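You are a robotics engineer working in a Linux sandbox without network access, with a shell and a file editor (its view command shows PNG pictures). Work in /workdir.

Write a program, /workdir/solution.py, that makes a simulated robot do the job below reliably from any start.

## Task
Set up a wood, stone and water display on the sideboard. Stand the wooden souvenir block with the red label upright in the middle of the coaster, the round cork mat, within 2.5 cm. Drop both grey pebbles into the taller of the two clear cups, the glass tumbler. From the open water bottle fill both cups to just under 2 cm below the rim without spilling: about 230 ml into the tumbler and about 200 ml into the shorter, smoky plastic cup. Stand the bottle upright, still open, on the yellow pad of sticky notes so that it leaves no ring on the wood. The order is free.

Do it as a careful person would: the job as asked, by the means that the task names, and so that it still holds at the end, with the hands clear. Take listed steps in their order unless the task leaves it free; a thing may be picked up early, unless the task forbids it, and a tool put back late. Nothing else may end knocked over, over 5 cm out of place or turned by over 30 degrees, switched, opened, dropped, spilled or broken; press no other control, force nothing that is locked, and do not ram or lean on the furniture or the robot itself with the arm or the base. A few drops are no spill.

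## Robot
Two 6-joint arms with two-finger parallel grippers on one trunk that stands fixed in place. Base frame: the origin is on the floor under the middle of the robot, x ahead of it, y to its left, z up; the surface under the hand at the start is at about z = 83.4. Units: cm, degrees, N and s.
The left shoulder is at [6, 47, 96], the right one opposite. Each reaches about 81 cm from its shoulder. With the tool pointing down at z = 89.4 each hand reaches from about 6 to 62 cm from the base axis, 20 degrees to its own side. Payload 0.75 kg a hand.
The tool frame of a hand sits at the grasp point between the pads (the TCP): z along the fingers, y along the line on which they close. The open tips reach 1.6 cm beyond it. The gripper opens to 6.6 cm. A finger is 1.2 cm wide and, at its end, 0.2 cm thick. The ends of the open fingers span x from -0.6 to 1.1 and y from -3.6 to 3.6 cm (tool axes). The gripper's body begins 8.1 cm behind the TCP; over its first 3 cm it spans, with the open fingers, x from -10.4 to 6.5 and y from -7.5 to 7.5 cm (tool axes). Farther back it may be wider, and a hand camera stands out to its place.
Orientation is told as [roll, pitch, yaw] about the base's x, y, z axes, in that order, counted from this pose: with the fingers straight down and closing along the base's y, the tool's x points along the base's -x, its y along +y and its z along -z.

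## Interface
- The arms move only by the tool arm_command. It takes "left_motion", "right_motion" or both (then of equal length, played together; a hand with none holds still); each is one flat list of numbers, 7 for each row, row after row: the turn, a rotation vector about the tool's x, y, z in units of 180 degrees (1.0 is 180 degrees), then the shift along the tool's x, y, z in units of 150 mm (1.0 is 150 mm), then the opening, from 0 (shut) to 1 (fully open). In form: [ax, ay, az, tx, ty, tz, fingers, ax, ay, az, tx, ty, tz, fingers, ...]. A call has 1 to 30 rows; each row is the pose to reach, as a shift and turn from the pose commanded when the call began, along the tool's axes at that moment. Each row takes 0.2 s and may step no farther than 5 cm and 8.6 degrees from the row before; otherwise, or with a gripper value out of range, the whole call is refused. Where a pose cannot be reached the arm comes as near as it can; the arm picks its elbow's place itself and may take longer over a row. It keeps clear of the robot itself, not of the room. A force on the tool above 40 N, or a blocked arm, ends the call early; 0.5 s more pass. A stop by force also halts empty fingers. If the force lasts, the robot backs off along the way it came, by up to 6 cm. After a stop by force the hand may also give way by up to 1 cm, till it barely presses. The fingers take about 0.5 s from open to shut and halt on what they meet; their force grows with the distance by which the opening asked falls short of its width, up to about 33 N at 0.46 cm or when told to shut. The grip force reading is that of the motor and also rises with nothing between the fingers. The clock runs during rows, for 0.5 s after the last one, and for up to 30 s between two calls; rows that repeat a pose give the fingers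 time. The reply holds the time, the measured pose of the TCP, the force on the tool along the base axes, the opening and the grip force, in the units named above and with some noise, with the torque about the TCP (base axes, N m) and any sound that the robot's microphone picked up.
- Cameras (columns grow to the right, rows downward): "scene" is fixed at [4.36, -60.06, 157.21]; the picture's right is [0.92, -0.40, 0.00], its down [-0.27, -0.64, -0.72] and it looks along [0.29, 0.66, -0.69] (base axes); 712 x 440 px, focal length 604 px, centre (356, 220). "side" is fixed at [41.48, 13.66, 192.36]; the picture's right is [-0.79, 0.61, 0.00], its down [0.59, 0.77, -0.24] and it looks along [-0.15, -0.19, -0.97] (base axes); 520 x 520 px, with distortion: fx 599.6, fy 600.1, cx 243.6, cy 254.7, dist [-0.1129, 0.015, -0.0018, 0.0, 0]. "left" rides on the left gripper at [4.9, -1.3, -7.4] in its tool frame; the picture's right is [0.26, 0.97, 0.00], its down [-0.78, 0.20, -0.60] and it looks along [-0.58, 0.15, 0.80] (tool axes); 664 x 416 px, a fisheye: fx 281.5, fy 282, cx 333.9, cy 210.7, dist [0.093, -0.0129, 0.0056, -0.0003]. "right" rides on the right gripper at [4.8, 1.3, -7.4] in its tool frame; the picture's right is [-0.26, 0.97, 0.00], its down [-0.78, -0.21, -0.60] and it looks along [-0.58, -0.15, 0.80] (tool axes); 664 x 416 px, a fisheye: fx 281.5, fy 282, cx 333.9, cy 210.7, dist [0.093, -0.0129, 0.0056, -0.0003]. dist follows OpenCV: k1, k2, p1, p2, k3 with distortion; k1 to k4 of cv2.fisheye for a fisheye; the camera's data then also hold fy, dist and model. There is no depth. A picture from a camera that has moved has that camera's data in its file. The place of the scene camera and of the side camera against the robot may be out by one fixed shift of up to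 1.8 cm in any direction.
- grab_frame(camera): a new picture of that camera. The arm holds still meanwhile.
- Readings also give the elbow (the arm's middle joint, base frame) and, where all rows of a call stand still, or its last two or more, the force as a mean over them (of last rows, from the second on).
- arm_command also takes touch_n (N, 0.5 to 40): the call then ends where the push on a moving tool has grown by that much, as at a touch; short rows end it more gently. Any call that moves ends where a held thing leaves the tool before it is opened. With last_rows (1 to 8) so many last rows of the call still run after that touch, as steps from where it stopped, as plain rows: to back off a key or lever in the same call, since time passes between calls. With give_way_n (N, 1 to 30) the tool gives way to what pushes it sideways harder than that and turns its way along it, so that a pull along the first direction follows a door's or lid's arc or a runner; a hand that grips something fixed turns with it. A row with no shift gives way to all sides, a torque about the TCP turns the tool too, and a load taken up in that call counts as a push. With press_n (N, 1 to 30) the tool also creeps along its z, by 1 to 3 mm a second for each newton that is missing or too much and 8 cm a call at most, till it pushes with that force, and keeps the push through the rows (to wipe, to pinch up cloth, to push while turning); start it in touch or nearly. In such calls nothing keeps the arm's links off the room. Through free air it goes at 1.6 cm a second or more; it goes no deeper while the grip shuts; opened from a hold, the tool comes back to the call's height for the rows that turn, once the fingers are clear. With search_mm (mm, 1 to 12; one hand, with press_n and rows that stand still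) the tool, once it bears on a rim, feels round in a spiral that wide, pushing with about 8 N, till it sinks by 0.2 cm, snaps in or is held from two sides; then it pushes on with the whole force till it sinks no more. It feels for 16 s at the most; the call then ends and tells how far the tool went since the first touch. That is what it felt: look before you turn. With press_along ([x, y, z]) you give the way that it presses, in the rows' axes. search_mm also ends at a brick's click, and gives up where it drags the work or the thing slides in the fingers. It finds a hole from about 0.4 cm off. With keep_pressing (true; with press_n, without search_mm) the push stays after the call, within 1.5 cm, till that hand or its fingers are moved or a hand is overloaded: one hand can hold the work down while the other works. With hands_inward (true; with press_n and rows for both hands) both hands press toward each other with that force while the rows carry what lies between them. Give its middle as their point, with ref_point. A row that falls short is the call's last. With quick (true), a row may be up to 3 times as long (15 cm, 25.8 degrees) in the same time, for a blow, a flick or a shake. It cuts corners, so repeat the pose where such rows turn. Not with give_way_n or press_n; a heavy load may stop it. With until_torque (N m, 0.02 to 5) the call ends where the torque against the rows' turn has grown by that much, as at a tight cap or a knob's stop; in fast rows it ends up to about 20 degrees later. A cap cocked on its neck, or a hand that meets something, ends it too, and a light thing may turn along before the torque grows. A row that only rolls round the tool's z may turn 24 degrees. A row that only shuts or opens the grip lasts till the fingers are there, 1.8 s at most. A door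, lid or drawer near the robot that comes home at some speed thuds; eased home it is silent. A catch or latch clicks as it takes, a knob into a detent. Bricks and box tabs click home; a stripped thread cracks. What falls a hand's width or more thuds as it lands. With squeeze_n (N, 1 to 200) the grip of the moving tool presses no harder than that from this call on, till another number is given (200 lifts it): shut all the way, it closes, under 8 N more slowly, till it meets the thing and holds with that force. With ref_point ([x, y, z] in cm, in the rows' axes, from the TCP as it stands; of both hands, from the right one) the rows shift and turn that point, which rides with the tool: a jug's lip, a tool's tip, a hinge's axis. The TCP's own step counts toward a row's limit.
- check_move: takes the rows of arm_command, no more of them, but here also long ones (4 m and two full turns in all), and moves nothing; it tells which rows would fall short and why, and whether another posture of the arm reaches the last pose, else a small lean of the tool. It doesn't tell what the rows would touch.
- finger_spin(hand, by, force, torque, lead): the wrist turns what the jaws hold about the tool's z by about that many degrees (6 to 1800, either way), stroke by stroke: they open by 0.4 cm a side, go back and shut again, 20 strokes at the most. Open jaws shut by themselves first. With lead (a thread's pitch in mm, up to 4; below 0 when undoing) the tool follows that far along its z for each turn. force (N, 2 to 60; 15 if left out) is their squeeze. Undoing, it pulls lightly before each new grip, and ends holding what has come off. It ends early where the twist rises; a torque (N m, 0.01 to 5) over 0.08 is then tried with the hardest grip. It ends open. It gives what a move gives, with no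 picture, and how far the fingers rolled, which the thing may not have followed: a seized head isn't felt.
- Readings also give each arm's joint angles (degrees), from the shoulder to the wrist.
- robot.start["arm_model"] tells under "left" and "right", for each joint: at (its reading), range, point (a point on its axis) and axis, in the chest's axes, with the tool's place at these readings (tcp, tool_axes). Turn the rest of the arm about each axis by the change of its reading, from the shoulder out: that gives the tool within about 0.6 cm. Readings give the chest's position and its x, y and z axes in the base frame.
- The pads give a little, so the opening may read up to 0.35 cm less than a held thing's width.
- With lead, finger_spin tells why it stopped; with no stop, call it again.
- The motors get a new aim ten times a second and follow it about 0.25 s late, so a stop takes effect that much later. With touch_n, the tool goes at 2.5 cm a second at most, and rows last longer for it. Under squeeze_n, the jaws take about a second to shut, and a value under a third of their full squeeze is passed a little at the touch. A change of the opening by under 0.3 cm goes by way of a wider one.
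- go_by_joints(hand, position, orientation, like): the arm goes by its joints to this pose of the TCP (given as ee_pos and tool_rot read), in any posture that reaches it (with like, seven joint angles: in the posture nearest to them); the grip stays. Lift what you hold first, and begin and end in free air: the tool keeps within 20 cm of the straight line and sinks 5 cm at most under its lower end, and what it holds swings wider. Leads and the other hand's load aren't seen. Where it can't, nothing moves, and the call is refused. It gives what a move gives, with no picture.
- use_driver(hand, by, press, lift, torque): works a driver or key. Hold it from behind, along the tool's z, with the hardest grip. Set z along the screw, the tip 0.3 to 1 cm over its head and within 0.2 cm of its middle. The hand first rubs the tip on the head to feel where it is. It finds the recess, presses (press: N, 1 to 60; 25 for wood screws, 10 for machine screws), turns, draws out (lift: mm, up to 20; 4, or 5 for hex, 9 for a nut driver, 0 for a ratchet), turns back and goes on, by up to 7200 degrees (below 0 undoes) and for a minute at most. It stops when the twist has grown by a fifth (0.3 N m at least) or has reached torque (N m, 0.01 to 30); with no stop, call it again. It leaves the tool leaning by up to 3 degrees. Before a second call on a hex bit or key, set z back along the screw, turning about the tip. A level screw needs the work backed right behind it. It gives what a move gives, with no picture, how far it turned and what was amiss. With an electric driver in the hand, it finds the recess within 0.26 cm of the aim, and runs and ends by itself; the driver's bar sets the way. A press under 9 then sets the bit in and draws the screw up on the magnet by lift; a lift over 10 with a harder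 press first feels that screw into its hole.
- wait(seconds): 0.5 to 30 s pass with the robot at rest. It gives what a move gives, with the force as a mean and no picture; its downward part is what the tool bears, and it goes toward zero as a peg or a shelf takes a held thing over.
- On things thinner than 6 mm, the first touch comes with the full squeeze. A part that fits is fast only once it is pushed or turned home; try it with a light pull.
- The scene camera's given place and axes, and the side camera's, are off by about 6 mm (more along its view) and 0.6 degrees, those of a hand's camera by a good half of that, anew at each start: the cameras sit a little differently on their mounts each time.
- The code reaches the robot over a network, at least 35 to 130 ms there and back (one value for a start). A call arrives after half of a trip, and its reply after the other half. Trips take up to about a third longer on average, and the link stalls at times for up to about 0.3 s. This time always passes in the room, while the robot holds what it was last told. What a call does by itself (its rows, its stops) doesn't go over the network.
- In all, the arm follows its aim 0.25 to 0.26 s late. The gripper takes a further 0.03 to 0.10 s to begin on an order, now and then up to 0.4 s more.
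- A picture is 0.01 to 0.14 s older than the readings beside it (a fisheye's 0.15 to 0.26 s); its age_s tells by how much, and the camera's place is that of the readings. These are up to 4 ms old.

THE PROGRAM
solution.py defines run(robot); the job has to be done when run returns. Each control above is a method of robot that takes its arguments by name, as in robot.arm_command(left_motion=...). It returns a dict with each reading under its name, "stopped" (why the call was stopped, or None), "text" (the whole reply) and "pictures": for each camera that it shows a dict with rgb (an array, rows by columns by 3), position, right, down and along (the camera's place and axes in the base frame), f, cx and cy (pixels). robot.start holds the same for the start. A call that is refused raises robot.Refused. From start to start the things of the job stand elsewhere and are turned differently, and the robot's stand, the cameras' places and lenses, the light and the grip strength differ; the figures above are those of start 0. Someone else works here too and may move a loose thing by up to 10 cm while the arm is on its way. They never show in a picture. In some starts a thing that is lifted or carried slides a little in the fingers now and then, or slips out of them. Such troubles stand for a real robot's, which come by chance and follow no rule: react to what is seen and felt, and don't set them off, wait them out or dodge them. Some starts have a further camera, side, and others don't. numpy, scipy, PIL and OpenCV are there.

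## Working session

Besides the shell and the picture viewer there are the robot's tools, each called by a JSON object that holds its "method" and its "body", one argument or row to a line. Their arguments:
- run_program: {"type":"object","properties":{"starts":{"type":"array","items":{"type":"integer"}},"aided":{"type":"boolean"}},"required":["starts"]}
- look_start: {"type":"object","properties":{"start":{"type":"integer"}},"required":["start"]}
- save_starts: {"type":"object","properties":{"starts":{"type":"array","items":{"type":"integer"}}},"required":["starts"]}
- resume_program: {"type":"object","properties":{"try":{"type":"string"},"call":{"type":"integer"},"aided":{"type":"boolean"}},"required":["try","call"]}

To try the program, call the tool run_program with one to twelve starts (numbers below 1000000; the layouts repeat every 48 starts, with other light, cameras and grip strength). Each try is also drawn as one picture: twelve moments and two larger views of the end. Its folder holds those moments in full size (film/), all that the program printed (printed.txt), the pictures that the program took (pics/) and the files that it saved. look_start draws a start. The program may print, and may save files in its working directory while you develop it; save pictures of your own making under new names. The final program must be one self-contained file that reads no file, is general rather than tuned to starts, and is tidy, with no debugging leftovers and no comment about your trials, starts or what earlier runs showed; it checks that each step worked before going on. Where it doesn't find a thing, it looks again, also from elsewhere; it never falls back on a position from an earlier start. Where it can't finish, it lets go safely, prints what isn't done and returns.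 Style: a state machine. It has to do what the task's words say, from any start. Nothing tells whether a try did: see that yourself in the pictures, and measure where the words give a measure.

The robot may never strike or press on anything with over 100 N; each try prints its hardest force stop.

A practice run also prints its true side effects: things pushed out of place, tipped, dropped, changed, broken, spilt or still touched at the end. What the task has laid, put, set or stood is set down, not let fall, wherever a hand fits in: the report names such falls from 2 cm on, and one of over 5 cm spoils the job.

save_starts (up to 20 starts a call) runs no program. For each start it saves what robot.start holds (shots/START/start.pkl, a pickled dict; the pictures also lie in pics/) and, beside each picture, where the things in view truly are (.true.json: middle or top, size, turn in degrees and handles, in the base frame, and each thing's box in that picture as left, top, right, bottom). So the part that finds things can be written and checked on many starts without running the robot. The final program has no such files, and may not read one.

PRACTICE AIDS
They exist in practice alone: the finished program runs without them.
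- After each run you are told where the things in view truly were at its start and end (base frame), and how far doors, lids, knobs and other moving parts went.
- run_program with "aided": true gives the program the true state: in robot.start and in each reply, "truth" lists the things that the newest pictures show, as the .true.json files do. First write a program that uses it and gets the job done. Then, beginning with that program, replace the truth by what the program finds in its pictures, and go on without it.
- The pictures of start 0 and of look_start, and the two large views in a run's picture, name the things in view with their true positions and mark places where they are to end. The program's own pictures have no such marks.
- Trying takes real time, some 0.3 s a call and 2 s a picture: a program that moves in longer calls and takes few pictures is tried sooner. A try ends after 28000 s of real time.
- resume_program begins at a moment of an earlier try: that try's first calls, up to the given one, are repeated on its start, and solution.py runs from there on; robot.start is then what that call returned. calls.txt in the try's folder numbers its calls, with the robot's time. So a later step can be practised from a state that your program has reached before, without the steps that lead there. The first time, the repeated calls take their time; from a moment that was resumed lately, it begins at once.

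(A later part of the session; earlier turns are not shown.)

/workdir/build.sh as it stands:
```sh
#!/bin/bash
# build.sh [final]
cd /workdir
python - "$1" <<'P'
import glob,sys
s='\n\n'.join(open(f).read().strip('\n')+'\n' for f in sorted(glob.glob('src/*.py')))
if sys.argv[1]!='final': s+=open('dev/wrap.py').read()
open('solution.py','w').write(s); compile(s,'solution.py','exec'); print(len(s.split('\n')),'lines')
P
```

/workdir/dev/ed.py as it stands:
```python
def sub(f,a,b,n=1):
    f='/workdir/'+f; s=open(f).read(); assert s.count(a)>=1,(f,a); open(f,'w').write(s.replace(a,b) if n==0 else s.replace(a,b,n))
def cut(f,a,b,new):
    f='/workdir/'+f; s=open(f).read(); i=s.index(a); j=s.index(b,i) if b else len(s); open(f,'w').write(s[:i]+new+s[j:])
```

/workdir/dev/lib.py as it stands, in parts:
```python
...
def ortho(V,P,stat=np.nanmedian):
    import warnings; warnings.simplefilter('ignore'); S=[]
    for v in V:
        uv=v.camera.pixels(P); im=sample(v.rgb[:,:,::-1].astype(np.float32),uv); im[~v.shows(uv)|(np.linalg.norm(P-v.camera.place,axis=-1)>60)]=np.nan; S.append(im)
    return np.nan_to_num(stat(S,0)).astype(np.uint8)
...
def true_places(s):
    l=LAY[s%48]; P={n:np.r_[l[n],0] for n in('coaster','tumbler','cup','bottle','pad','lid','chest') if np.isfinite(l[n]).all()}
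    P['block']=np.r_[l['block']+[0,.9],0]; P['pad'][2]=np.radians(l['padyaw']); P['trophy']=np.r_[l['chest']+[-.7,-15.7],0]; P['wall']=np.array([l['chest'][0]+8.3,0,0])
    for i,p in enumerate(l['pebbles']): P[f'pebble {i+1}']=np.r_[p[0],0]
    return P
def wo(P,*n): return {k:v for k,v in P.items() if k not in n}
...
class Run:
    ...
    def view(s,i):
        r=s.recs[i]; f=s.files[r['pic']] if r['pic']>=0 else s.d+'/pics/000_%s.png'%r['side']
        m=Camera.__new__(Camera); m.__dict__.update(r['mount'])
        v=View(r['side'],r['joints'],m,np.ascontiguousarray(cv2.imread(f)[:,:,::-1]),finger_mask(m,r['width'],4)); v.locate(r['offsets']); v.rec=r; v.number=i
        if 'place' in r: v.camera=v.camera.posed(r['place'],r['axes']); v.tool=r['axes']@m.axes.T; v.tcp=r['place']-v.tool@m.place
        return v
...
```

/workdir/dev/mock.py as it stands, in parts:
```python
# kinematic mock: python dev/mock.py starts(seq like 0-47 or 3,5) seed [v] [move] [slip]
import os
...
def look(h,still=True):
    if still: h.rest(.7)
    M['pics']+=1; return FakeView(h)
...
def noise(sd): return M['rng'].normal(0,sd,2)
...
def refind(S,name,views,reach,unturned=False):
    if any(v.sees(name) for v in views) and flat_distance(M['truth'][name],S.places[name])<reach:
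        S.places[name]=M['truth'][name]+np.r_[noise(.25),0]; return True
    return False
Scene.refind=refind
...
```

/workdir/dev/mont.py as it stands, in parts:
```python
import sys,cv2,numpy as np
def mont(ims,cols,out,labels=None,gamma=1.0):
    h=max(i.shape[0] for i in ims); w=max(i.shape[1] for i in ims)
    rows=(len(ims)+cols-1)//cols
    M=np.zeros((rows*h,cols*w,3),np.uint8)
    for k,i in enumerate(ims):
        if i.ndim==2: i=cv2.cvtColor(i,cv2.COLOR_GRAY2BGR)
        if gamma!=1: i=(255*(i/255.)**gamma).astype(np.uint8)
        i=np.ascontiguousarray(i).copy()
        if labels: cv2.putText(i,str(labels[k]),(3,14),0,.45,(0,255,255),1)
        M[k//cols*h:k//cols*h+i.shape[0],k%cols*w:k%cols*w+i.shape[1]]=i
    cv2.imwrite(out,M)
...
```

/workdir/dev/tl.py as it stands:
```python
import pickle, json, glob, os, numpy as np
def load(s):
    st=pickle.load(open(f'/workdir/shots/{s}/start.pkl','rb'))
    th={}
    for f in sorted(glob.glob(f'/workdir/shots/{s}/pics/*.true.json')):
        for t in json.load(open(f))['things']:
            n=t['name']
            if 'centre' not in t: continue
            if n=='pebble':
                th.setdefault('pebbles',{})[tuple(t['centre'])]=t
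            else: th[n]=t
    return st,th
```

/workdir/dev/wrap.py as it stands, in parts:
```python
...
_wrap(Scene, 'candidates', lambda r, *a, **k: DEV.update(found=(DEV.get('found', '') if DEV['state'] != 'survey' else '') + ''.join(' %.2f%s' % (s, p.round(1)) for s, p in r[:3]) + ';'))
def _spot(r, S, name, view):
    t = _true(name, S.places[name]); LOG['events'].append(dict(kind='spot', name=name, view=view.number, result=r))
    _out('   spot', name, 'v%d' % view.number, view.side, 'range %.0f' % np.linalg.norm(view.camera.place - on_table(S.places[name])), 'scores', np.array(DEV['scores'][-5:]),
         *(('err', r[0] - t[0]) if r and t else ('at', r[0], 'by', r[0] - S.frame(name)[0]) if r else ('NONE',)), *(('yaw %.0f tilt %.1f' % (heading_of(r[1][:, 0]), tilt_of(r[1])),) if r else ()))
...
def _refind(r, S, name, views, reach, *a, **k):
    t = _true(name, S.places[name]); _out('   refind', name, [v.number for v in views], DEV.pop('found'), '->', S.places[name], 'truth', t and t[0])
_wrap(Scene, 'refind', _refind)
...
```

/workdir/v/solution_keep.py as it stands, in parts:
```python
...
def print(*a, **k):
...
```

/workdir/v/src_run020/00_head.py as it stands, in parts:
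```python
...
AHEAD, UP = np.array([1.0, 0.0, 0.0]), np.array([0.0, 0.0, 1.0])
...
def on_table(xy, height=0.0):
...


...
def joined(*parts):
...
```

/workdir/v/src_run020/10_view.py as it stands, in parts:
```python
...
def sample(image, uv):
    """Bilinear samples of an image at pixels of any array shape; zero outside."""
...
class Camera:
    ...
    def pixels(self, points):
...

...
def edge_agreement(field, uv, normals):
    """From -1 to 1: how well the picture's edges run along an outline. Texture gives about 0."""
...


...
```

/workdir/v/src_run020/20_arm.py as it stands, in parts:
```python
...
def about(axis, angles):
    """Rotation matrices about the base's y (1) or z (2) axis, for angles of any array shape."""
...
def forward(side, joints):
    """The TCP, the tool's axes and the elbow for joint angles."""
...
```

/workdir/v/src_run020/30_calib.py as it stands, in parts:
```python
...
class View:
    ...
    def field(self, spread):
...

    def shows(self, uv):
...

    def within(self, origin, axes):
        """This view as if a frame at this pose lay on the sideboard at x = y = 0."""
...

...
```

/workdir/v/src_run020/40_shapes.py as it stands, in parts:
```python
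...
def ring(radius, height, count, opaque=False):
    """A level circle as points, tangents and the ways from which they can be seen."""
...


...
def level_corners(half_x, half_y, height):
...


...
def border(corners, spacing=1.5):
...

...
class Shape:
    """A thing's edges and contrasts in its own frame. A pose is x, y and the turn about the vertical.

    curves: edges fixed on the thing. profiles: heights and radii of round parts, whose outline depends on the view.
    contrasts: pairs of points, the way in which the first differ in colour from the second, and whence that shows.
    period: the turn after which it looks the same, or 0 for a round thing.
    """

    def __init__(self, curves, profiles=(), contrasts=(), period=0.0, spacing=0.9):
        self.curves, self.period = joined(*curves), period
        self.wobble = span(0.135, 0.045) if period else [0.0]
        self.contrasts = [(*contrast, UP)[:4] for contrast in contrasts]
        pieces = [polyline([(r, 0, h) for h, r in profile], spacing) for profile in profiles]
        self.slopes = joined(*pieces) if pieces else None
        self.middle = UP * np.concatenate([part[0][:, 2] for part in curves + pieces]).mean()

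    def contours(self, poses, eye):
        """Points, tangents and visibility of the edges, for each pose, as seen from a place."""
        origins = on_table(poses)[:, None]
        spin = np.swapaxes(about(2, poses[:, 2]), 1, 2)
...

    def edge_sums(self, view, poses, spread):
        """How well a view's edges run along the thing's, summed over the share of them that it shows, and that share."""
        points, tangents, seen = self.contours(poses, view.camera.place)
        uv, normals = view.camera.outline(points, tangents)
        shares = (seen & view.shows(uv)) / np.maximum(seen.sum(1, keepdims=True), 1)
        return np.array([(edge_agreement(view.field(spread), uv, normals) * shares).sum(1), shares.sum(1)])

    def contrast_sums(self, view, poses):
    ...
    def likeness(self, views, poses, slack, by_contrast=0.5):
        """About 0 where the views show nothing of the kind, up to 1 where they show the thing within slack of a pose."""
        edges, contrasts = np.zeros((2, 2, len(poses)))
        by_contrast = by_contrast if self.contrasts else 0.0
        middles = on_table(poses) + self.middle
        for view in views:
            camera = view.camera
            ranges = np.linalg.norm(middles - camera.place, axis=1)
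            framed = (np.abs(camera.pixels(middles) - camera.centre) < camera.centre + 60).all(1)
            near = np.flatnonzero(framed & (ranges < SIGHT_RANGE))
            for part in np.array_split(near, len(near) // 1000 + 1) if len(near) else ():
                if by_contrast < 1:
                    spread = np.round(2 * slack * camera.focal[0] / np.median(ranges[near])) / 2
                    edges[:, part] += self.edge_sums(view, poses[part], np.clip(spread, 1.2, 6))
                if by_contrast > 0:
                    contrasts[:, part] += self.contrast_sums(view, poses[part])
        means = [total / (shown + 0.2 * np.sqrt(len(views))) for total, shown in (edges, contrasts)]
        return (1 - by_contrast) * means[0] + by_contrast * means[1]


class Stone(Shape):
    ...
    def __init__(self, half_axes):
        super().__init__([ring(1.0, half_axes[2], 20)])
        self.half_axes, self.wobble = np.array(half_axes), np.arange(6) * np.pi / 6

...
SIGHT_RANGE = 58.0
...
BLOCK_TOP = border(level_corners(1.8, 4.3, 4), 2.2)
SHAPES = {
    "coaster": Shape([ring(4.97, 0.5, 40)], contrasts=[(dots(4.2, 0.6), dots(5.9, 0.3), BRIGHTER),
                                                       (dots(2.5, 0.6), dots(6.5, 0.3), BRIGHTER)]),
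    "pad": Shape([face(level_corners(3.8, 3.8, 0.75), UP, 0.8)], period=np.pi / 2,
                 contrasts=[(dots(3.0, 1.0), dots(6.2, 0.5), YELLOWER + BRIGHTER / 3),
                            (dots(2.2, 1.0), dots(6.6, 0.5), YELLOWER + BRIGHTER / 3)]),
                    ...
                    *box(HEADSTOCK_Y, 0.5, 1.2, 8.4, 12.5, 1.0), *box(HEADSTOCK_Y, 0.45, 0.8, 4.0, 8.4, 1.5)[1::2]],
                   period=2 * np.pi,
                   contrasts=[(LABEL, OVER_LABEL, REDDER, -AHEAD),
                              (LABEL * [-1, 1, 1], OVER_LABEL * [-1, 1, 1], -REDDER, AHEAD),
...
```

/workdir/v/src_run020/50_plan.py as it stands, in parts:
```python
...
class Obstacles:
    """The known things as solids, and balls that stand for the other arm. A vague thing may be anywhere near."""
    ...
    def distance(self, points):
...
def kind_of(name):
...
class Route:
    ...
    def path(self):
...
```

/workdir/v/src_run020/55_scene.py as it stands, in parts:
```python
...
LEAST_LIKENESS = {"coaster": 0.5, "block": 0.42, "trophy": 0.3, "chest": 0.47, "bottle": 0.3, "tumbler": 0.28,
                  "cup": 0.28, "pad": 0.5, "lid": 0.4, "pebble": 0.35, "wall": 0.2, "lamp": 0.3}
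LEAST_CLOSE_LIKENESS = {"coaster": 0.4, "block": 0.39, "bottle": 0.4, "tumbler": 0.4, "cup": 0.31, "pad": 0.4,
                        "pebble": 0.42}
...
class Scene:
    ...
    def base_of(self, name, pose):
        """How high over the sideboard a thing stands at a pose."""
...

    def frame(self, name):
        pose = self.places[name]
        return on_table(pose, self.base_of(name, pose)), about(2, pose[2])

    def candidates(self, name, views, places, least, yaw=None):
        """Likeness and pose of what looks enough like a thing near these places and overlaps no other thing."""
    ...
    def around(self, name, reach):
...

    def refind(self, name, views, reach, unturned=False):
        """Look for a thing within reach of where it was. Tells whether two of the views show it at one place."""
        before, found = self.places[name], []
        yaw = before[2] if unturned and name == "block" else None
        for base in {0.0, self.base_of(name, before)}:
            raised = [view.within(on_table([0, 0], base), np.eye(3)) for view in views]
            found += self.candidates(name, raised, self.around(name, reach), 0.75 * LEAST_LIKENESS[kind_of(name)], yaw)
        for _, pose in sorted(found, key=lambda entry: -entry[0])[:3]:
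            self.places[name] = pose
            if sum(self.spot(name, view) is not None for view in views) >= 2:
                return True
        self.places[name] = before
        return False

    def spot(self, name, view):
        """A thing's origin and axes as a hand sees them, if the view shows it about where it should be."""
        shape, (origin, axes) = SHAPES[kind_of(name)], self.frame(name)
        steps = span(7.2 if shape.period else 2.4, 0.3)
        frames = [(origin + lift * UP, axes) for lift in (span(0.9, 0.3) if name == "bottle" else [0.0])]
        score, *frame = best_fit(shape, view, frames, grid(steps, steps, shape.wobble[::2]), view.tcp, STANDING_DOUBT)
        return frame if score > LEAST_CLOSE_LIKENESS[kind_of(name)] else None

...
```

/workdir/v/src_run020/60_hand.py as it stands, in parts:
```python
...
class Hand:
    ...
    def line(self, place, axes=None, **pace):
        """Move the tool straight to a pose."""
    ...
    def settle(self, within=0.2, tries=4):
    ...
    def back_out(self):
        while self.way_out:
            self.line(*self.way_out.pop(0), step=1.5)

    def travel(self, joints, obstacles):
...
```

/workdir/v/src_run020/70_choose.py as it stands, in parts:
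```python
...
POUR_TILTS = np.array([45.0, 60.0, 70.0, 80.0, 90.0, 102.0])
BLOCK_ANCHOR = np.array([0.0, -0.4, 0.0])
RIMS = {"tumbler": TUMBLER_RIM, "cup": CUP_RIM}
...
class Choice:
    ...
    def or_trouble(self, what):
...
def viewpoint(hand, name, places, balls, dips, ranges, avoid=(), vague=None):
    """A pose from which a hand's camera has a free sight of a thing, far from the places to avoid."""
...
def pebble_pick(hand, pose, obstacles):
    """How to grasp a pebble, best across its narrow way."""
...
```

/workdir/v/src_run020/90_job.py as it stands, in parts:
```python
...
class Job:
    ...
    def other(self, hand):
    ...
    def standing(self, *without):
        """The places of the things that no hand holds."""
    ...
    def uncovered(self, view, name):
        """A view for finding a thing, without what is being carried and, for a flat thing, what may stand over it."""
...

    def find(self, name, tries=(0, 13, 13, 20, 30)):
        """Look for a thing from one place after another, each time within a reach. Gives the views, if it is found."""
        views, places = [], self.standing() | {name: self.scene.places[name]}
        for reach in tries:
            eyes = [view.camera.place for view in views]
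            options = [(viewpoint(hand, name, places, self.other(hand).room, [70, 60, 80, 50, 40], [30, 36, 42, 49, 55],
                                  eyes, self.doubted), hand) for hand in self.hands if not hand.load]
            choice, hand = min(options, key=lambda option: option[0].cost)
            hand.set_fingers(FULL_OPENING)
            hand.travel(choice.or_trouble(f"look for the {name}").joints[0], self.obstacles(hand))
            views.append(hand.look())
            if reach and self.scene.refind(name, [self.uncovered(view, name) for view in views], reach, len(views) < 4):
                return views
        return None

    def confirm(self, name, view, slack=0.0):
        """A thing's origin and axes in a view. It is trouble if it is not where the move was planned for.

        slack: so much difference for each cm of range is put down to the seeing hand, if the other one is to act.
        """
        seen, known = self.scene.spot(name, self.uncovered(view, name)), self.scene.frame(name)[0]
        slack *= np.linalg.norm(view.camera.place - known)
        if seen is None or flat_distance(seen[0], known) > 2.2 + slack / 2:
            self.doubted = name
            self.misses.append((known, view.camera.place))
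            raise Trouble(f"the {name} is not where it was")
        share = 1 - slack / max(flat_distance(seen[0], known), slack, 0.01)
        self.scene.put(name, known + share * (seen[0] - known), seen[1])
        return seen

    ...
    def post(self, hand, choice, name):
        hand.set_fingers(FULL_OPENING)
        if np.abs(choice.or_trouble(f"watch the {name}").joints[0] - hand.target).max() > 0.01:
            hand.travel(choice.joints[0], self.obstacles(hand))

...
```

View /workdir/v/a.png

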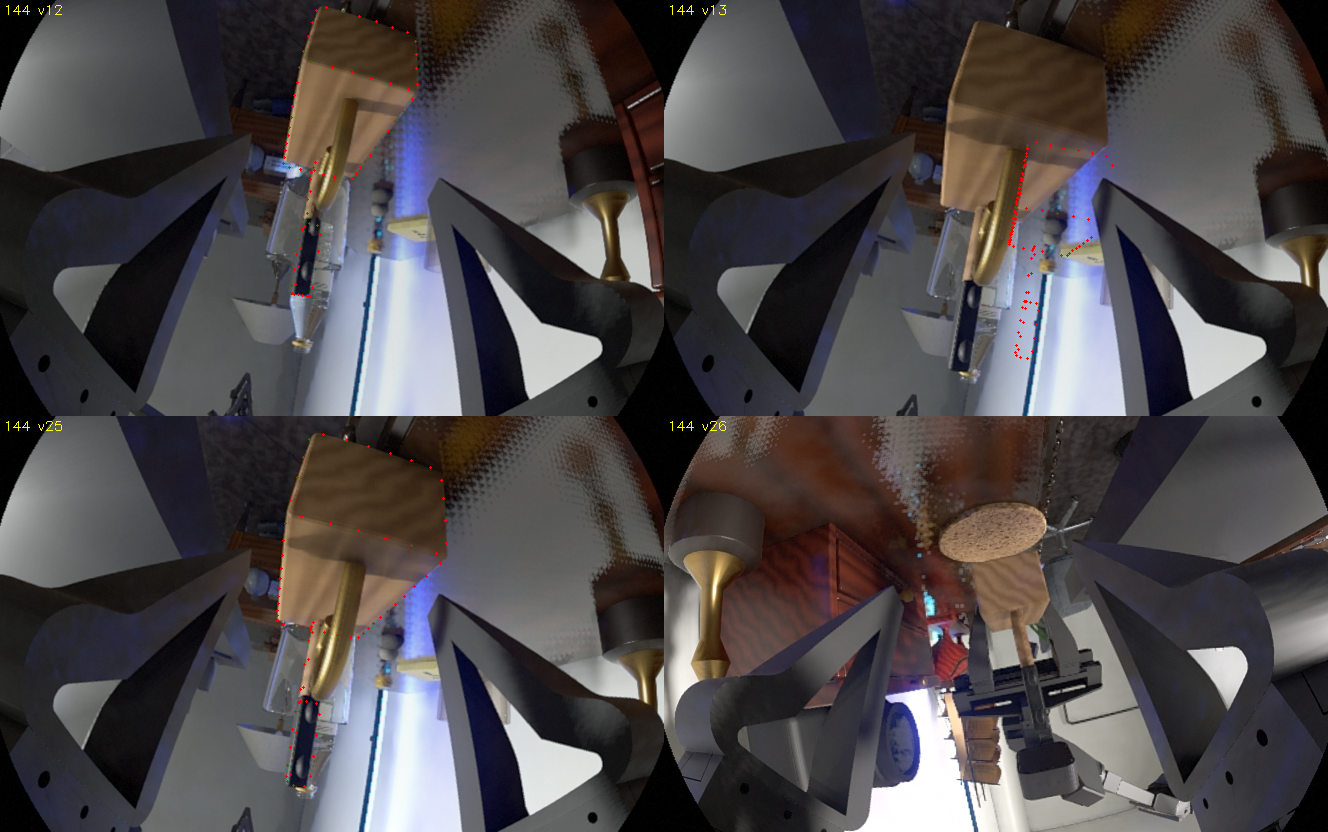

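```bash
cd /workdir; sed -n 1,60p src/30_calib.py; grep "grasp the bottle" runs/020_start142/dev.txt; python dev/t40.py 020_start142 306 310 | cut -c1-200; cat dev/t60.py; tail -5 runs/020_start142/calls.txt | cut -c1-200
```

```text
# ---------------------------------------------------------------- views and the arms' calibration

class View:
    """A picture of a hand's camera, with the joint angles at which it was taken."""

    def __init__(self, side, joints, mount, rgb, mask):
        self.side, self.joints, self.mount, self.rgb, self.mask = side, joints, mount, rgb, mask
        self.tensor = edge_tensor(log_colours(rgb)) * mask[..., None]
        self.colours = cv2.GaussianBlur(log_colours(rgb), (0, 0), 1.2)
        grey = cv2.GaussianBlur(log_colours(rgb.mean(2)), (0, 0), 0.6)
        self.grey = np.clip((grey - np.log(14.0)) * 86, 0, 255).astype(np.uint8)
        self.fields = {}
        self.locate(np.zeros(6))

    def locate(self, offsets):
        self.tcp, self.tool, _ = forward(self.side, self.joints + offsets)
        self.camera = self.mount.carried(self.tcp, self.tool)

    def field(self, spread):
        if spread not in self.fields:
            self.fields[spread] = edge_field(self.tensor, spread, 0.012) * self.mask[..., None]
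        return self.fields[spread]

    def shows(self, uv):
        return sample(self.mask, uv) > 0

    def within(self, origin, axes):
        """This view as if a frame at this pose lay on the sideboard at x = y = 0."""
        other = copy.copy(self)
        other.camera = self.camera.posed(TABLE * UP + (self.camera.place - origin) @ axes, axes.T @ self.camera.axes)
        return other

    def hiding(self, name, origin, axes):
        """This view without the part that a thing at a pose covers."""
        other = copy.copy(self)
        other.mask = self.mask.copy()
        for x, y, half_x, half_y, radius, bottom, top in SOLIDS[name]:
            corners = np.array(level_corners(half_x, half_y, 0))[:, None] + dots(radius + 0.3, 0) + [x, y, 0]
            skin = corners.reshape(-1, 1, 3) + np.linspace(max(bottom, 0), top, 6)[:, None] * UP
            cv2.fillConvexPoly(other.mask, cv2.convexHull(self.camera.pixels(origin + skin.reshape(-1, 3) @ axes.T).astype(np.int32)), 0)
        return other

    def features(self):
        """Rays in the camera's axes and descriptors of the picture's distinct spots."""
        sift = cv2.SIFT_create(1500, 3, 0.015, 10)
        spots, looks = sift.detectAndCompute(self.grey, cv2.erode(self.mask, None, iterations=2))
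        if len(spots) < 2:
            return np.zeros((2, 3)), np.zeros((2, 128))
        rays = self.camera.rays([spot.pt for spot in spots]) @ self.camera.axes
        return rays, np.sqrt(looks / looks.sum(1, keepdims=True))


def ray_gaps(place_a, rays_a, place_b, rays_b):
    """The angle by which two cameras' rays miss each other."""
    base = unit(place_b - place_a)
    levers = np.sqrt((np.cross(rays_a, base) ** 2 + np.cross(rays_b, base) ** 2).sum(-1))
    return (np.cross(rays_a, rays_b) * base).sum(-1) / (levers + 1e-9)


def matched_rays(views):
136 196.5    choice grasp the bottle cost 1.2 0.09 q [  39.   -6.  157. -134.   47.  158.]
306 378.5 r place_bottle pose [ 51.34 -17.56  94.18] goal [ 51.17 -17.52  94.18] aim [ 51.14 -17.64  93.58] F [-3. -4. -0.] w 6.60 dq [-0.  -0.2 -0.3 -0.8  0.4  0.5] 2
307 380.5 r place_bottle pose [ 51.29 -17.42  98.42] goal [ 51.37 -17.54 101.03] aim [ 51.4  -17.6  100.43] F [ 0.  1. -8.] w 6.60 dq [ 0.2  1.9  0.6 -0.2 -0.3  0.5] 7
308 382.7 r place_bottle pose [ 44.13 -14.66  99.2 ] goal [ 43.86 -14.79 101.03] aim [ 43.91 -14.85 100.49] F [10. 14. -5.] w 6.60 dq [-0.2  1.7 -0.3 -0.  -0.3 -0.3] 8
309 386.4 r check_stand pose [ 40.8  -14.96 111.09] goal [ 40.7  -15.48 112.67] aim [ 40.7  -15.48 112.67] F [ 4.  7. -2.] w 6.60 dq [ 0.4  1.8  0.2 -0.2  0.1  0.2] 12
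310 387.3 r check_stand pose [ 40.79 -14.99 111.16] goal [ 40.7  -15.48 112.67] aim [ 40.7  -15.48 112.67] F [ 7. 11.  1.] w 6.60 dq [0.3 1.7 0.2 0.  0.1 0.2] 1
# replay spots, compact: t60.py RUNS kinds [shift]  (shift: pretend the thing was known to be elsewhere)
import os
os.environ['OMP_NUM_THREADS']=os.environ['OPENBLAS_NUM_THREADS']='1'
exec(open('/workdir/dev/lib.py').read())
import multiprocessing; cv2.setNumThreads(1)
L=[]; _l=Shape.likeness
def lk(*a,**k):
    r=_l(*a,**k)
    if len(r)==1: L.append(r[0])
    return r
Shape.likeness=lk
def one(d):
    R=Run(d.split('/')[1]); out=[]; rng=np.random.default_rng(R.start)
    for e in R.events:
        if e['kind']=='spot' and kind_of(e['name']) in sys.argv[2].split(','):
            v=R.view(e['view']); S=Scene(); S.places={k:p.copy() for k,p in v.rec['places'].items()}; n=e['name']; L.clear()
            if v.rec['state'] in('check_stand','check_pebble') or n not in S.places: continue
            t=true_frame(v,n)
            if t is None or flat_distance(t[0],S.places[n])>2.5 or (n=='block' and abs(S.places[n][2])>2): continue
            for side,(load,grip,q) in v.rec['loads'].items():
                if load in LOAD_BALLS and load!=n: tcp,tool,_=forward(side,q); v=v.hiding(load,tcp+tool@grip[0],tool@grip[1])
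            if len(sys.argv)>3: S.places[n][:2]+=heading_vector(rng.uniform(0,360))[:2]*rng.uniform(4,10)
            r=S.spot(n,v); s=np.sort(L)[::-1]
            out.append((kind_of(n),R.name[:3]+'/'+R.name[-3:]+'v%d'%v.number,s[0],(s>s[0]-.04).sum(),flat_distance(r[0],t[0]) if r else -1,flat_distance(r[0],S.places[n]) if r else -1))
    return out
if __name__=='__main__':
    with multiprocessing.Pool(2) as P: A=[x for o in P.map(one,[d for d in sorted(glob.glob('runs/'+sys.argv[1])) if os.path.exists(d+'/log.pkl') and os.path.exists(d+'/pics')],1) for x in o]
    for k in sys.argv[2].split(','):
        a=[x for x in A if x[0]==k]
        if len(sys.argv)>3: print(k,len(a),'accepted:',' '.join('%s %.2f'%(x[1],x[2]) for x in a if 0<=x[5]<2.2),'| false scores',np.sort([x[2] for x in a if not 0<=x[4]<1.8])[::-1][:8])
        else: print(k,len(a),'median %.2f'%np.median([x[2] for x in a]),'single hits',sum(x[3]==1 for x in a),'lowest:',' '.join('%s %.2f'%(x[1],x[2]) for x in sorted(a,key=lambda x:x[2])[:5]),'| bad:',' '.join('%s %.2f e%.1f'%(x[1],x[2],x[4]) for x in a if not 0<=x[4]<1.8))
312 391.2 s arm_command
313 392.0 s arm_command
314 392.1 s grab_frame
315 398.2 s arm_command
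316 401.5 s arm_command
```

```bash
cd /workdir; python - <<'EOF'
exec(open('/workdir/dev/ed.py').read())
sub('src/30_calib.py','''            cv2.fillConvexPoly(other.mask, cv2.convexHull(self.camera.pixels(origin + skin.reshape(-1, 3) @ axes.T).astype(np.int32)), 0)
''','''            skin = origin + skin.reshape(-1, 3) @ axes.T
            skin = skin[(skin - self.camera.place) @ self.camera.axes[:, 2] > 0]
            if len(skin):
                cv2.fillConvexPoly(other.mask, cv2.convexHull(self.camera.pixels(skin).astype(np.int32)), 0)
''')
sub('src/60_hand.py','''        while self.way_out:
            self.line(*self.way_out.pop(0), step=1.5)
''','''        """Leave by the steps that were laid down, and get round each corner before going on."""
        while self.way_out:
            self.line(*self.way_out.pop(0), step=1.5)
            if self.way_out:
                self.settle(0.5)
''')
EOF
cat > dev/t66.py <<'EOF'
# wood warmth on the block's base in close views; shortfall of the rise after releasing
exec(open('/workdir/dev/lib.py').read())
P=np.vstack([border(level_corners(1.8,4.3,4),2.2)]); o=[]; sh=[]
for d in sorted(glob.glob('runs/0[12]*')):
    if not os.path.exists(d+'/log.pkl') or not glob.glob(d+'/pics/0[0-9][1-9]*.png'): continue
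    R=Run(d.split('/')[1])
    for e in R.events:
        if e['kind']=='spot' and e['name']=='block' and e['result'] and R.recs[e['view']]['state']=='pick_block':
            v=R.view(e['view']); uv=v.camera.pixels(e['result'][0]+P@e['result'][1].T); c=sample(v.colours,uv)[v.shows(uv)]
            if len(c): o.append((np.median(c[:,0]-c[:,2]).round(2),R.name[-3:]+'v%d'%v.number))
    M=R.log['moves']
    for i,m in enumerate(M[1:-1],1):
        if m['state']=='place_bottle' and m['side']=='right' and m['width']>6.4 and m['rows']>4 and M[i-1]['rows']<=2 and M[i-1]['side']=='right':
            sh.append(round(float(forward('right',m['target'])[0][2]-forward('right',m['readings']+m['offsets'])[0][2]),1)); break
o.sort(); print(len(o),*o[:12],'...',o[len(o)//2],o[-1]); print(sorted(sh))
EOF
timeout 500 python dev/t66.py 2>&1 | tail -4 | sed 's/np.float32//g'
```

```text
94 ((-0.38), '128v17') ((-0.36), '128v25') ((-0.21), '128v13') ((-0.21), '128v21') ((-0.21), '144v13') ((-0.21), '144v17') ((-0.2), '144v21') ((-0.08), '124v12') ((0.39), '139v13') ((0.42), '131v13') ((0.44), '135v13') ((0.46), '131v13') ... ((0.58), '116v12') ((0.67), '146v12')
[1.4, 1.5, 1.9, 1.9, 1.9, 1.9, 2.0, 2.0, 2.0, 2.1, 2.1, 2.1, 2.2, 2.2, 2.2, 2.2, 2.2, 2.3, 2.3, 2.3, 2.3, 2.3, 2.4, 2.4, 2.4, 2.4, 2.5, 2.5, 2.6, 2.6, 2.6, 2.6, 2.7, 2.8, 3.0, 3.3]
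```

```bash
cd /workdir; python - <<'EOF'
exec(open('/workdir/dev/ed.py').read())
F='src/40_shapes.py'
sub(F,'''    period: the turn after which it looks the same, or 0 for a round thing.
    """

    def __init__(self, curves, profiles=(), contrasts=(), period=0.0, spacing=0.9):
        self.curves, self.period = joined(*curves), period
''','''    period: the turn after which it looks the same, or 0 for a round thing.
    warmth: points, and the least and the most by which red exceeds blue there.
    """

    def __init__(self, curves, profiles=(), contrasts=(), period=0.0, warmth=None):
        self.curves, self.period, self.warmth = joined(*curves), period, warmth
''')
sub(F,'for h, r in profile], spacing) for profile','for h, r in profile], 0.9) for profile')
sub(F,'''        """How well a view's edges run along the thing's, summed over the share of them that it shows, and that share."""
''','''        """How well a view's edges run along the thing's, summed over the share that it shows, and that share."""
''')
sub(F,'''        return np.array([(edge_agreement(view.field(spread), uv, normals) * shares).sum(1), shares.sum(1)])
''','''        agreement = edge_agreement(view.field(spread), uv, normals) - self.discoloured(view, poses)
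        return np.array([(agreement * shares).sum(1), shares.sum(1)])

    def discoloured(self, view, poses):
        """What counts against each pose for a colour that is too warm or too cold."""
        if not self.warmth:
            return 0.0
        points, least, most = self.warmth
        uv = view.camera.pixels(on_table(poses)[:, None] + points @ np.swapaxes(about(2, poses[:, 2]), 1, 2))
        warmth = sample(view.colours, uv) @ [1, 0, -1]
        amiss = np.clip(np.abs(warmth - np.clip(warmth, least, most)) / 0.25, 0, 1) * view.shows(uv)
        return 0.4 * amiss.mean(1, keepdims=True)
''')
sub(F,'super().__init__([ring(1.0, half_axes[2], 20)])','super().__init__([ring(1.0, half_axes[2], 20)], warmth=(half_axes[2] * UP[None], -2.0, 0.22))')
cut(F,'''
    def edge_sums(self, view, poses, spread):
        """Whatever''','''

SIGHT_RANGE''','')
sub(F,'''                   period=2 * np.pi,
''','''                   period=2 * np.pi, warmth=(BLOCK_TOP, 0.25, 2.0),
''')
EOF
sed -n 108,130p src/40_shapes.py; timeout 280 python dev/t60.py '0[12][03-9]*' block,pebble;  timeout 280 python dev/t60.py '0[12][03-9]*' block 1
```

```text
            sums += (np.tanh((sample(view.colours, a) - sample(view.colours, b)) @ way) * shares).sum(1), shares.sum(1)
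        return sums

    def likeness(self, views, poses, slack, by_contrast=0.5):
        """About 0 where the views show nothing of the kind, up to 1 where they show the thing within slack of a pose."""
        edges, contrasts = np.zeros((2, 2, len(poses)))
        by_contrast = by_contrast if self.contrasts else 0.0
        middles = on_table(poses) + self.middle
        for view in views:
            camera = view.camera
            ranges = np.linalg.norm(middles - camera.place, axis=1)
            framed = (np.abs(camera.pixels(middles) - camera.centre) < camera.centre + 60).all(1)
            near = np.flatnonzero(framed & (ranges < SIGHT_RANGE))
            for part in np.array_split(near, len(near) // 1000 + 1) if len(near) else ():
                if by_contrast < 1:
                    spread = np.round(2 * slack * camera.focal[0] / np.median(ranges[near])) / 2
                    edges[:, part] += self.edge_sums(view, poses[part], np.clip(spread, 1.2, 6))
                if by_contrast > 0:
                    contrasts[:, part] += self.contrast_sums(view, poses[part])
        means = [total / (shown + 0.2 * np.sqrt(len(views))) for total, shown in (edges, contrasts)]
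        return (1 - by_contrast) * means[0] + by_contrast * means[1]


block 100 median 0.54 single hits 1 lowest: 017/137v13 0.40 016/128v25 0.42 016/128v29 0.43 016/128v13 0.43 016/128v17 0.44 | bad: 
pebble 144 median 0.67 single hits 29 lowest: 020/140v25 0.43 019/138v17 0.45 019/138v18 0.46 013/118v16 0.49 017/131v28 0.50 | bad: 
block 100 accepted:  | false scores [0.4  0.38 0.37 0.36 0.36 0.35 0.34 0.34]
```

```bash
cd /workdir; sed -i 's/"block": 0.39, "bottle": 0.4/"block": 0.37, "bottle": 0.4/' src/55_scene.py; python - <<'EOF'
exec(open('/workdir/dev/lib.py').read())
o=[]
for d in sorted(glob.glob('runs/0[12][0379]*')):
    if not os.path.exists(d+'/log.pkl'): continue
    R=Run(d.split('/')[1]); b=c=None; side=None
    for r in R.recs:
        for s,(l,g,q) in r['loads'].items():
            if l=='block': side=s[0]+('H' if -(g[1].T@g[0])[2]>8 else 'B')
        for t in r['truth'] or []:
            if 'centre' not in t: continue
            if t['name']=='wooden souvenir block' and r['state']!='survey' and r['task']!='block' or (t['name']=='wooden souvenir block' and r['state']=='check_stand'): b=np.array(t['centre'])
            if t['name']=='coaster': c=np.array(t['centre'])
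    if b is not None and c is not None and np.linalg.norm((b-c)[:2])<4: o.append((side,R.name[1:3]+'/'+R.name[-3:],(b-c)[:2]))
for s in sorted({x[0] for x in o}):
    a=np.array([x[2] for x in o if x[0]==s]); print(s,len(a),'mean',a.mean(0),'sd',a.std(0),'max %.1f'%np.linalg.norm(a,axis=1).max(),[x[1] for x in o if x[0]==s and np.linalg.norm(x[2])>1.5])
EOF
sed -n 2,24p runs/020_start145/dev.txt | grep -v "choice look" | cut -c1-200; grep -B6 -A22 "held thing left" runs/020_start146/dev.txt | grep -v "choice\|TEXT" | cut -c1-170 | head -40
```

```text
lB 12 mean [ 0.2  -0.34] sd [0.37 0.85] max 2.0 ['13/117', '13/124']
lH 7 mean [-0.24 -1.09] sd [0.21 0.53] max 1.9 ['13/121', '20/145']
rH 15 mean [-0.21 -0.95] sd [0.48 0.38] max 1.6 ['13/118', '13/122', '19/138']
 33  33.6     wall 0.52@[ 58.5 -25. ] coaster 0.85[-0.6 -0.3] block 0.65[-0.2  0.2] trophy 0.48[-0.9 -0.5] chest 0.61[-0.4 -0.3] bottle 0.68[-0.   0.3] tumbler 0.52[0.1 0.2] cup 0.58[
 33  33.6    -0.3  0.2] pad 0.50[-0.5  0.3] lid 0.73[-0.3  0.4] pebble 1 0.65[-0.3  0.1] pebble 2 0.50[-0.1  0.2] lamp 0.53@[ 50.5 -48.3]
 33  33.6    offsets [array([ 0.1,  0.5, -0.2, -2.3,  1. ,  2.6]), array([ 1.5,  0.8, -0. , -3.1, -1.7,  0.6])]
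 33  33.6 == pick_block block
 33  33.6    choice grasp the block cost 7.2 13 q [ 45.  22.  74.  23.  64. 128.]
 36  67.2    spot block v12 left range 28 scores [0.36 0.59 0.53 0.49 0.54] err [ 0.06  0.5  -0.34] yaw 1 tilt 0.3
 40  71.5    spot block v13 left range 24 scores [0.39 0.42 0.48 0.53 0.39] err [ 0.12  0.69 -0.45] yaw 1 tilt 0.4
 43  76.5    grasp left err [-0.04 -0.04 -0.16] 0.1deg F [-11.  12.   0.] w 0.98
 46  80.3 == place_block block
 49  87.8    choice watch the coaster cost 2.2 [75. 36. 26.] q [ 69.  52.  51.  11.  24. -13.]
 52  94.9    spot coaster v14 right range 26 scores [0.63 0.6  0.55 0.56 0.54] err [-0.44 -0.57 -0.46] yaw -0 tilt 0.5
 52  94.9    held v14 [0.16 0.2  0.18 0.16 0.21] change [0. 0. 0.] [0. 0. 0.] tilt 0.7 w 0.98 true tilt 0 centre err [ 0.12  0.63 -0.08]
 65 106.8    touch_down left err [ 0.02 -0.28 -0.03] 0.8deg F [-4. -2.  5.] w 0.98 above [ 0.02 -0.28 -0.28]
 66 108.2    release left err [-0.04  0.05 -0.24] 0.3deg F [-2. -0.  2.] w 6.61
 67 110.5 == check_stand block
 70 115.8    TRUTH MOVED wooden souvenir block [34.6, 35.0, 94.2] -> [34.8, 34.7, 90.3] tilt 0
 73 121.2    spot block v15 left range 34 scores [0.61 0.61 0.62 0.6  0.43] err [-0.33  0.53 -0.41] yaw 1 tilt 0.6
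 73 121.2    spot block v16 left range 34 scores [0.61 0.61 0.61 0.61 0.61] err [ 0.3  -0.3  -0.25] yaw 1 tilt 0.6
 73 121.2    refind block [15, 16]  0.57[34.7 36.1  0. ] 0.57[34.7 36.1  0. ] 0.57[34.8 36.   0. ]; 0.57[34.5 36.  -0. ] 0.57[34.5 36.  -0. ] 0.57[34.6 36.1 -0. ]; -> [34.74 36.09  0.03] truth [34.8 3
 73 121.2    spot coaster v15 left range 34 scores [0.51 0.51 0.51 0.52 0.52] err [-0.77  0.11 -0.05] yaw -0 tilt 0.2
 73 121.2 == pick_pebble pebble 1
109 160.6    spot pebble 2 v22 right range 18 scores [0.53 0.45 0.52 0.64 0.43] err [ 0.25 -0.    0.17] yaw -0 tilt 0.2
112 163.2    spot pebble 2 v23 right range 13 scores [0.66 0.54 0.53 0.65 0.47] err [0.09 0.03 0.28] yaw -0 tilt 0.2
123 172.7    touch_down right err [ 0.15  0.04 -0.25] 0.7deg F [ 2.  4. -5.] w 4.62 above [0.15 0.04 0.07]
125 174.9    grasp right err [ 0.1  -0.04 -0.22] 0.3deg F [-2.  2.  1.] w 2.03
126 176.5 == drop_pebble pebble 2
127 178.9 !! Trouble: the right arm stopped: stopped in row 8 (right hand): the held thing left the tool; the commanded pose is now the measured one.
127 178.9 == recover pebble 2
128 181.4    release right err [-0.13 -0.26 -0.28] 0.8deg F [-1. -4. -2.] w 3.02
134 189.3    TRUTH MOVED pebble3.0 [33.6, -25.3, 84.1] -> [49.5, -23.3, 84.0] tilt 170
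137 194.2    spot pebble 2 v24 right range 27 scores [0.27 0.16 0.15 0.26 0.22] NONE
137 194.2    spot pebble 2 v25 right range 31 scores [0.34 0.35 0.4  0.39 0.41] NONE
137 194.2    refind pebble 2 [24, 25]  0.28[ 27.3 -25.8   2.1]; -> [ 33.91 -25.16  -0.22] truth [ 28.7 -16.   84. ]
141 204.5    spot pebble 2 v24 right range 35 scores [ 0.13  0.    0.    0.   -0.03] NONE
141 204.5    spot pebble 2 v25 right range 25 scores [0.05 0.03 0.17 0.18 0.14] NONE
141 204.5    spot pebble 2 v26 right range 38 scores [0.05 0.31 0.14 0.15 0.13] NONE
141 204.5    refind pebble 2 [24, 25, 26]  0.28[ 39.3 -14.4   0. ]; -> [ 33.91 -25.16  -0.22] truth [ 28.7 -16.   84. ]
144 208.5    spot pebble 2 v24 right range 41 scores [0.52 0.55 0.61 0.55 0.44] err [ 0.39 -0.2   0.18] yaw 120 tilt 0.2
144 208.5    spot pebble 2 v25 right range 32 scores [0.41 0.42 0.42 0.39 0.41] err [-0.37 -0.34  0.37] yaw 120 tilt 0.1
144 208.5    spot pebble 2 v26 right range 36 scores [0. 0. 0. 0. 0.] NONE
144 208.5    spot pebble 2 v27 right range 51 scores [0.3  0.31 0.32 0.35 0.34] NONE
144 208.5    refind pebble 2 [24, 25, 26, 27]  0.50[ 49.5 -23.5   2.1]; -> [ 49.51 -23.51   2.09] truth [ 49.5 -23.3  83.1]
144 208.5 == pick_pebble pebble 2
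148 217.1    TRUTH MOVED pebble3.0 [49.5, -23.3, 84.0] -> [43.5, -23.9, 84.0] tilt 170
```

```bash
cd /workdir; python - <<'EOF'
exec(open('/workdir/dev/ed.py').read())
sub('src/70_choose.py','BLOCK_ANCHOR = np.array([0.0, -0.4, 0.0])','BLOCK_ANCHOR = np.array([0.0, -0.7, 0.0])')
cut('src/55_scene.py','    def refind(','    def spot(','''    def refind(self, name, views, reach, unturned=False):
        """Look for a thing within reach of where it was. Gives its likeliest pose, and whether two views show it there."""
        before, least, found = self.places[name], LEAST_LIKENESS[kind_of(name)], []
        yaw = before[2] if unturned and name == "block" else None
        for base in {0.0, self.base_of(name, before)}:
            raised = [view.within(on_table([0, 0], base), np.eye(3)) for view in views]
            found += self.candidates(name, raised, self.around(name, reach), 0.75 * least, yaw)
        found.sort(key=lambda entry: -entry[0])
        for _, pose in found[:3]:
            if sum(self.spot(name, view, pose) is not None for view in views) >= 2:
                return pose, True
        return next((pose for score, pose in found if score > least), before), False

''')
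sub('src/55_scene.py','''    def frame(self, name):
        pose = self.places[name]
''','''    def frame(self, name, pose=None):
        pose = self.places[name] if pose is None else pose
''')
sub('src/55_scene.py','''    def spot(self, name, view):
        """A thing's origin and axes as a hand sees them, if the view shows it about where it should be."""
        shape, (origin, axes) = SHAPES[kind_of(name)], self.frame(name)''','''    def spot(self, name, view, pose=None):
        """A thing's origin and axes as a hand sees them, if the view shows it about where it should be."""
        shape, (origin, axes) = SHAPES[kind_of(name)], self.frame(name, pose)''')
cut('src/90_job.py','    def find(','    def confirm(','''    def find(self, name, reaches=(0, 13, 13, 20, 30, 30)):
        """Look for a thing from one place after another, each time within a reach. Gives the views, if it is found."""
        views, guess = [], self.scene.places[name]
        for reach in reaches:
            eyes, places = [view.camera.place for view in views], self.standing() | {name: guess}
            options = [(viewpoint(hand, name, places, self.other(hand).room, [70, 60, 80, 50, 40], [30, 36, 42, 49, 55],
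                                  eyes, self.doubted), hand) for hand in self.hands if not hand.load]
            choice, hand = min(options, key=lambda option: option[0].cost)
            self.post(hand, choice, name)
            views.append(self.uncovered(hand.look(), name))
            guess, sure = self.scene.refind(name, views, reach, len(views) < 4) if reach else (guess, False)
            if sure:
                self.scene.places[name] = guess
                return views
        return None

''')
sub('src/90_job.py','choice.or_trouble(f"watch the {name}")','choice.or_trouble(f"look at the {name}")')
sub('dev/wrap.py','''def _spot(r, S, name, view):
''','''def _spot(r, S, name, view, pose=None):
''')
sub('dev/wrap.py',"'->', S.places[name], 'truth'","'->', *r, 'truth'")
sub('dev/mock.py','''        S.places[name]=M['truth'][name]+np.r_[noise(.25),0]; return True
    return False''','''        return M['truth'][name]+np.r_[noise(.25),0],True
    return S.places[name],False''')
EOF
grep -B3 -A16 "held thing left" runs/020_start140/dev.txt | grep -v "choice\|TEXT" | cut -c1-170 | head -30; grep -c . runs/020_start140/dev.txt; grep "spot pebble" runs/020_start140/dev.txt | cut -c1-150
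```

```text
133 181.1    grasp right err [ 0.21  0.07 -0.07] 0.3deg F [1. 4. 3.] w 1.90
134 182.7 == drop_pebble pebble 2
135 183.8 !! Trouble: the right arm stopped: stopped in row 2 (right hand): the held thing left the tool; the commanded pose is now the measured one.
135 183.8 == recover pebble 2
136 185.8    release right err [ 0.04 -0.02 -0.03] 0.2deg F [-1. -0.  1.] w 2.90
142 194.1    TRUTH MOVED pebble3.0 [35.2, -28.9, 84.1] -> [34.8, -28.4, 84.1] tilt 0
147 204.1    spot pebble 2 v24 right range 30 scores [0.68 0.58 0.62 0.66 0.67] err [ 0.27 -0.15 -0.11] yaw 30 tilt 0.1
147 204.1    spot pebble 2 v25 right range 31 scores [0.38 0.28 0.42 0.43 0.39] err [ 0.06  0.2  -0.03] yaw 89 tilt 0.0
147 204.1    refind pebble 2 [24, 25]  0.56[ 35.  -28.5   0.5] 0.29[ 45.  -36.3   2.6] 0.27[ 40.4 -18.    1. ]; -> [ 34.98 -28.48   0.52] truth [ 34.8 -28.4  83.4]
147 204.1 == pick_pebble pebble 2
153 211.6    spot pebble 2 v26 right range 18 scores [0.59 0.69 0.5  0.59 0.68] err [ 0.35 -0.16  0.19] yaw 30 tilt 0.2
157 215.3    spot pebble 2 v27 right range 13 scores [0.67 0.4  0.6  0.62 0.68] err [ 0.13 -0.25  0.22] yaw 29 tilt 0.2
166 223.3    touch_down right err [ 0.21  0.11 -0.16] 0.7deg F [ 2.  3. -5.] w 4.61 above [ 0.21  0.11 -0.06]
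168 225.8    grasp right err [ 0.12  0.08 -0.15] 0.1deg F [1. 1. 1.] w 1.98
169 227.3 == drop_pebble pebble 2
141
 82 126.9    spot pebble 1 v17 right range 18 scores [0.65 0.58 0.63 0.75 0.62] err [ 0.05 -0.25 -0.18] yaw 121 tilt 0.1
 86 130.3    spot pebble 1 v18 right range 13 scores [0.33 0.76 0.65 0.53 0.53] err [ 0.   -0.25 -0.18] yaw 123 tilt 0.1
116 165.8    spot pebble 2 v22 right range 18 scores [0.68 0.65 0.58 0.68 0.58] err [ 0.32 -0.18  0.18] yaw 149 tilt 0.1
120 169.3    spot pebble 2 v23 right range 13 scores [0.58 0.64 0.67 0.64 0.6 ] err [-0.05 -0.28  0.29] yaw 150 tilt 0.2
147 204.1    spot pebble 2 v24 right range 30 scores [0.68 0.58 0.62 0.66 0.67] err [ 0.27 -0.15 -0.11] yaw 30 tilt 0.1
147 204.1    spot pebble 2 v25 right range 31 scores [0.38 0.28 0.42 0.43 0.39] err [ 0.06  0.2  -0.03] yaw 89 tilt 0.0
153 211.6    spot pebble 2 v26 right range 18 scores [0.59 0.69 0.5  0.59 0.68] err [ 0.35 -0.16  0.19] yaw 30 tilt 0.2
157 215.3    spot pebble 2 v27 right range 13 scores [0.67 0.4  0.6  0.62 0.68] err [ 0.13 -0.25  0.22] yaw 29 tilt 0.2
```

```bash
cd /workdir; timeout 200 python dev/t60.py '0[12][03-9]*' pebble 1; ./build.sh; timeout 370 python dev/mock.py 0-47 4 q slip 2>&1 | tail -12 | cut -c1-330
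```

```text
pebble 144 accepted: 013/116v16 0.43 017/131v18 0.45 017/131v30 0.44 017/137v22 0.62 019/138v17 0.69 019/140v34 0.44 020/144v33 0.57 | false scores [0.72 0.69 0.64 0.62 0.57 0.55 0.49 0.47]
2148 lines
12/4 ok   t344 cpu 15 pics48 pitch17 tilt45 gap(-2.5, 'tumbler', 'recover', 'right') cost(14, 'pour into the cup') 2 (slip) | drop_pebble:pebble 1 slipped out of fingers.
19/4 FAIL t314 cpu 13 pics42 pitch 9 tilt45 gap(1.0, 'tumbler', 'recover', 'right') cost(108, 'grasp the pebble') 7 (slip) | drop_pebble:pebble 2 slipped out of fingers. | pick_pebble:no room to grasp pebble.
20/4 ok   t353 cpu 15 pics48 pitch 9 tilt45 gap(-2.5, 'tumbler', 'recover', 'right') cost(20, 'grasp the block') 2 (slip) | drop_pebble:pebble 2 slipped out of fingers.
36/4 ok   t309 cpu 13 pics42 pitch 9 tilt45 gap(-0.2, 'bottle', 'pick_pebble', 'right') cost(27, 'grasp the pebble') 0 
45/4 ok   t368 cpu 15 pics47 pitch 9 tilt45 gap(-0.6, 'tumbler', 'pick_pebble', 'right') cost(26, 'grasp the pebble') 2 (slip) | drop_pebble:pebble 2 slipped out of fingers.
failed 1 of 48
```

```bash
cd /workdir; cat > dev/t67.py <<'EOF'
# where can a stray pebble be grasped? share of free places near the pebbles' way with no room
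import os
os.environ['OMP_NUM_THREADS']=os.environ['OPENBLAS_NUM_THREADS']='1'
exec(open('/workdir/dev/lib.py').read())
import multiprocessing
class H: side='right'; joints=np.radians([45,10,90,0,80,0])
def one(s):
    T=true_places(s); rng=np.random.default_rng(s); o=[]
    T['block']=np.r_[T['coaster'][:2],0]
    while len(o)<10:
        c=T['tumbler'][:2]+rng.uniform()*(T['pebble 1'][:2]-T['tumbler'][:2])+rng.normal(0,4,2); p=np.r_[c,rng.uniform(0,3)]
        O=Obstacles(wo(T,'pebble 1'))
        d=O.distance(on_table(p,.5)[None])[0]
        if d<1.0 or p[0]<O.front+.5: continue
        a=pebble_pick(H,p,O).cost; b=pebble_pick(H,p,Obstacles(wo(T,'pebble 1','bottle'))).cost
        o.append((min(a,b),d,s,*(p[:2]-T['tumbler'][:2]),T['tumbler'][0]))
    return o
if __name__=='__main__':
    with multiprocessing.Pool(2) as P: A=np.array([x for o in P.map(one,range(48)) for x in o])
    print(len(A),'no room',(A[:,0]>=100).mean(),'tight',(A[:,0]>=30).mean()); print(A[A[:,0]>=100][:24].round(1))
EOF
timeout 500 python dev/t67.py
```

```text
480 no room 0.010416666666666666 tight 0.010416666666666666
[[132.4   3.4   1.    1.8   7.2  29.7]
 [150.8   1.    5.    4.3  -2.5  39. ]
 [163.4   1.5   5.   -0.4   5.4  39. ]
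 [147.7   2.1   6.    5.5   4.7  38.4]
 [158.9   2.   11.    5.    3.3  34. ]]
```

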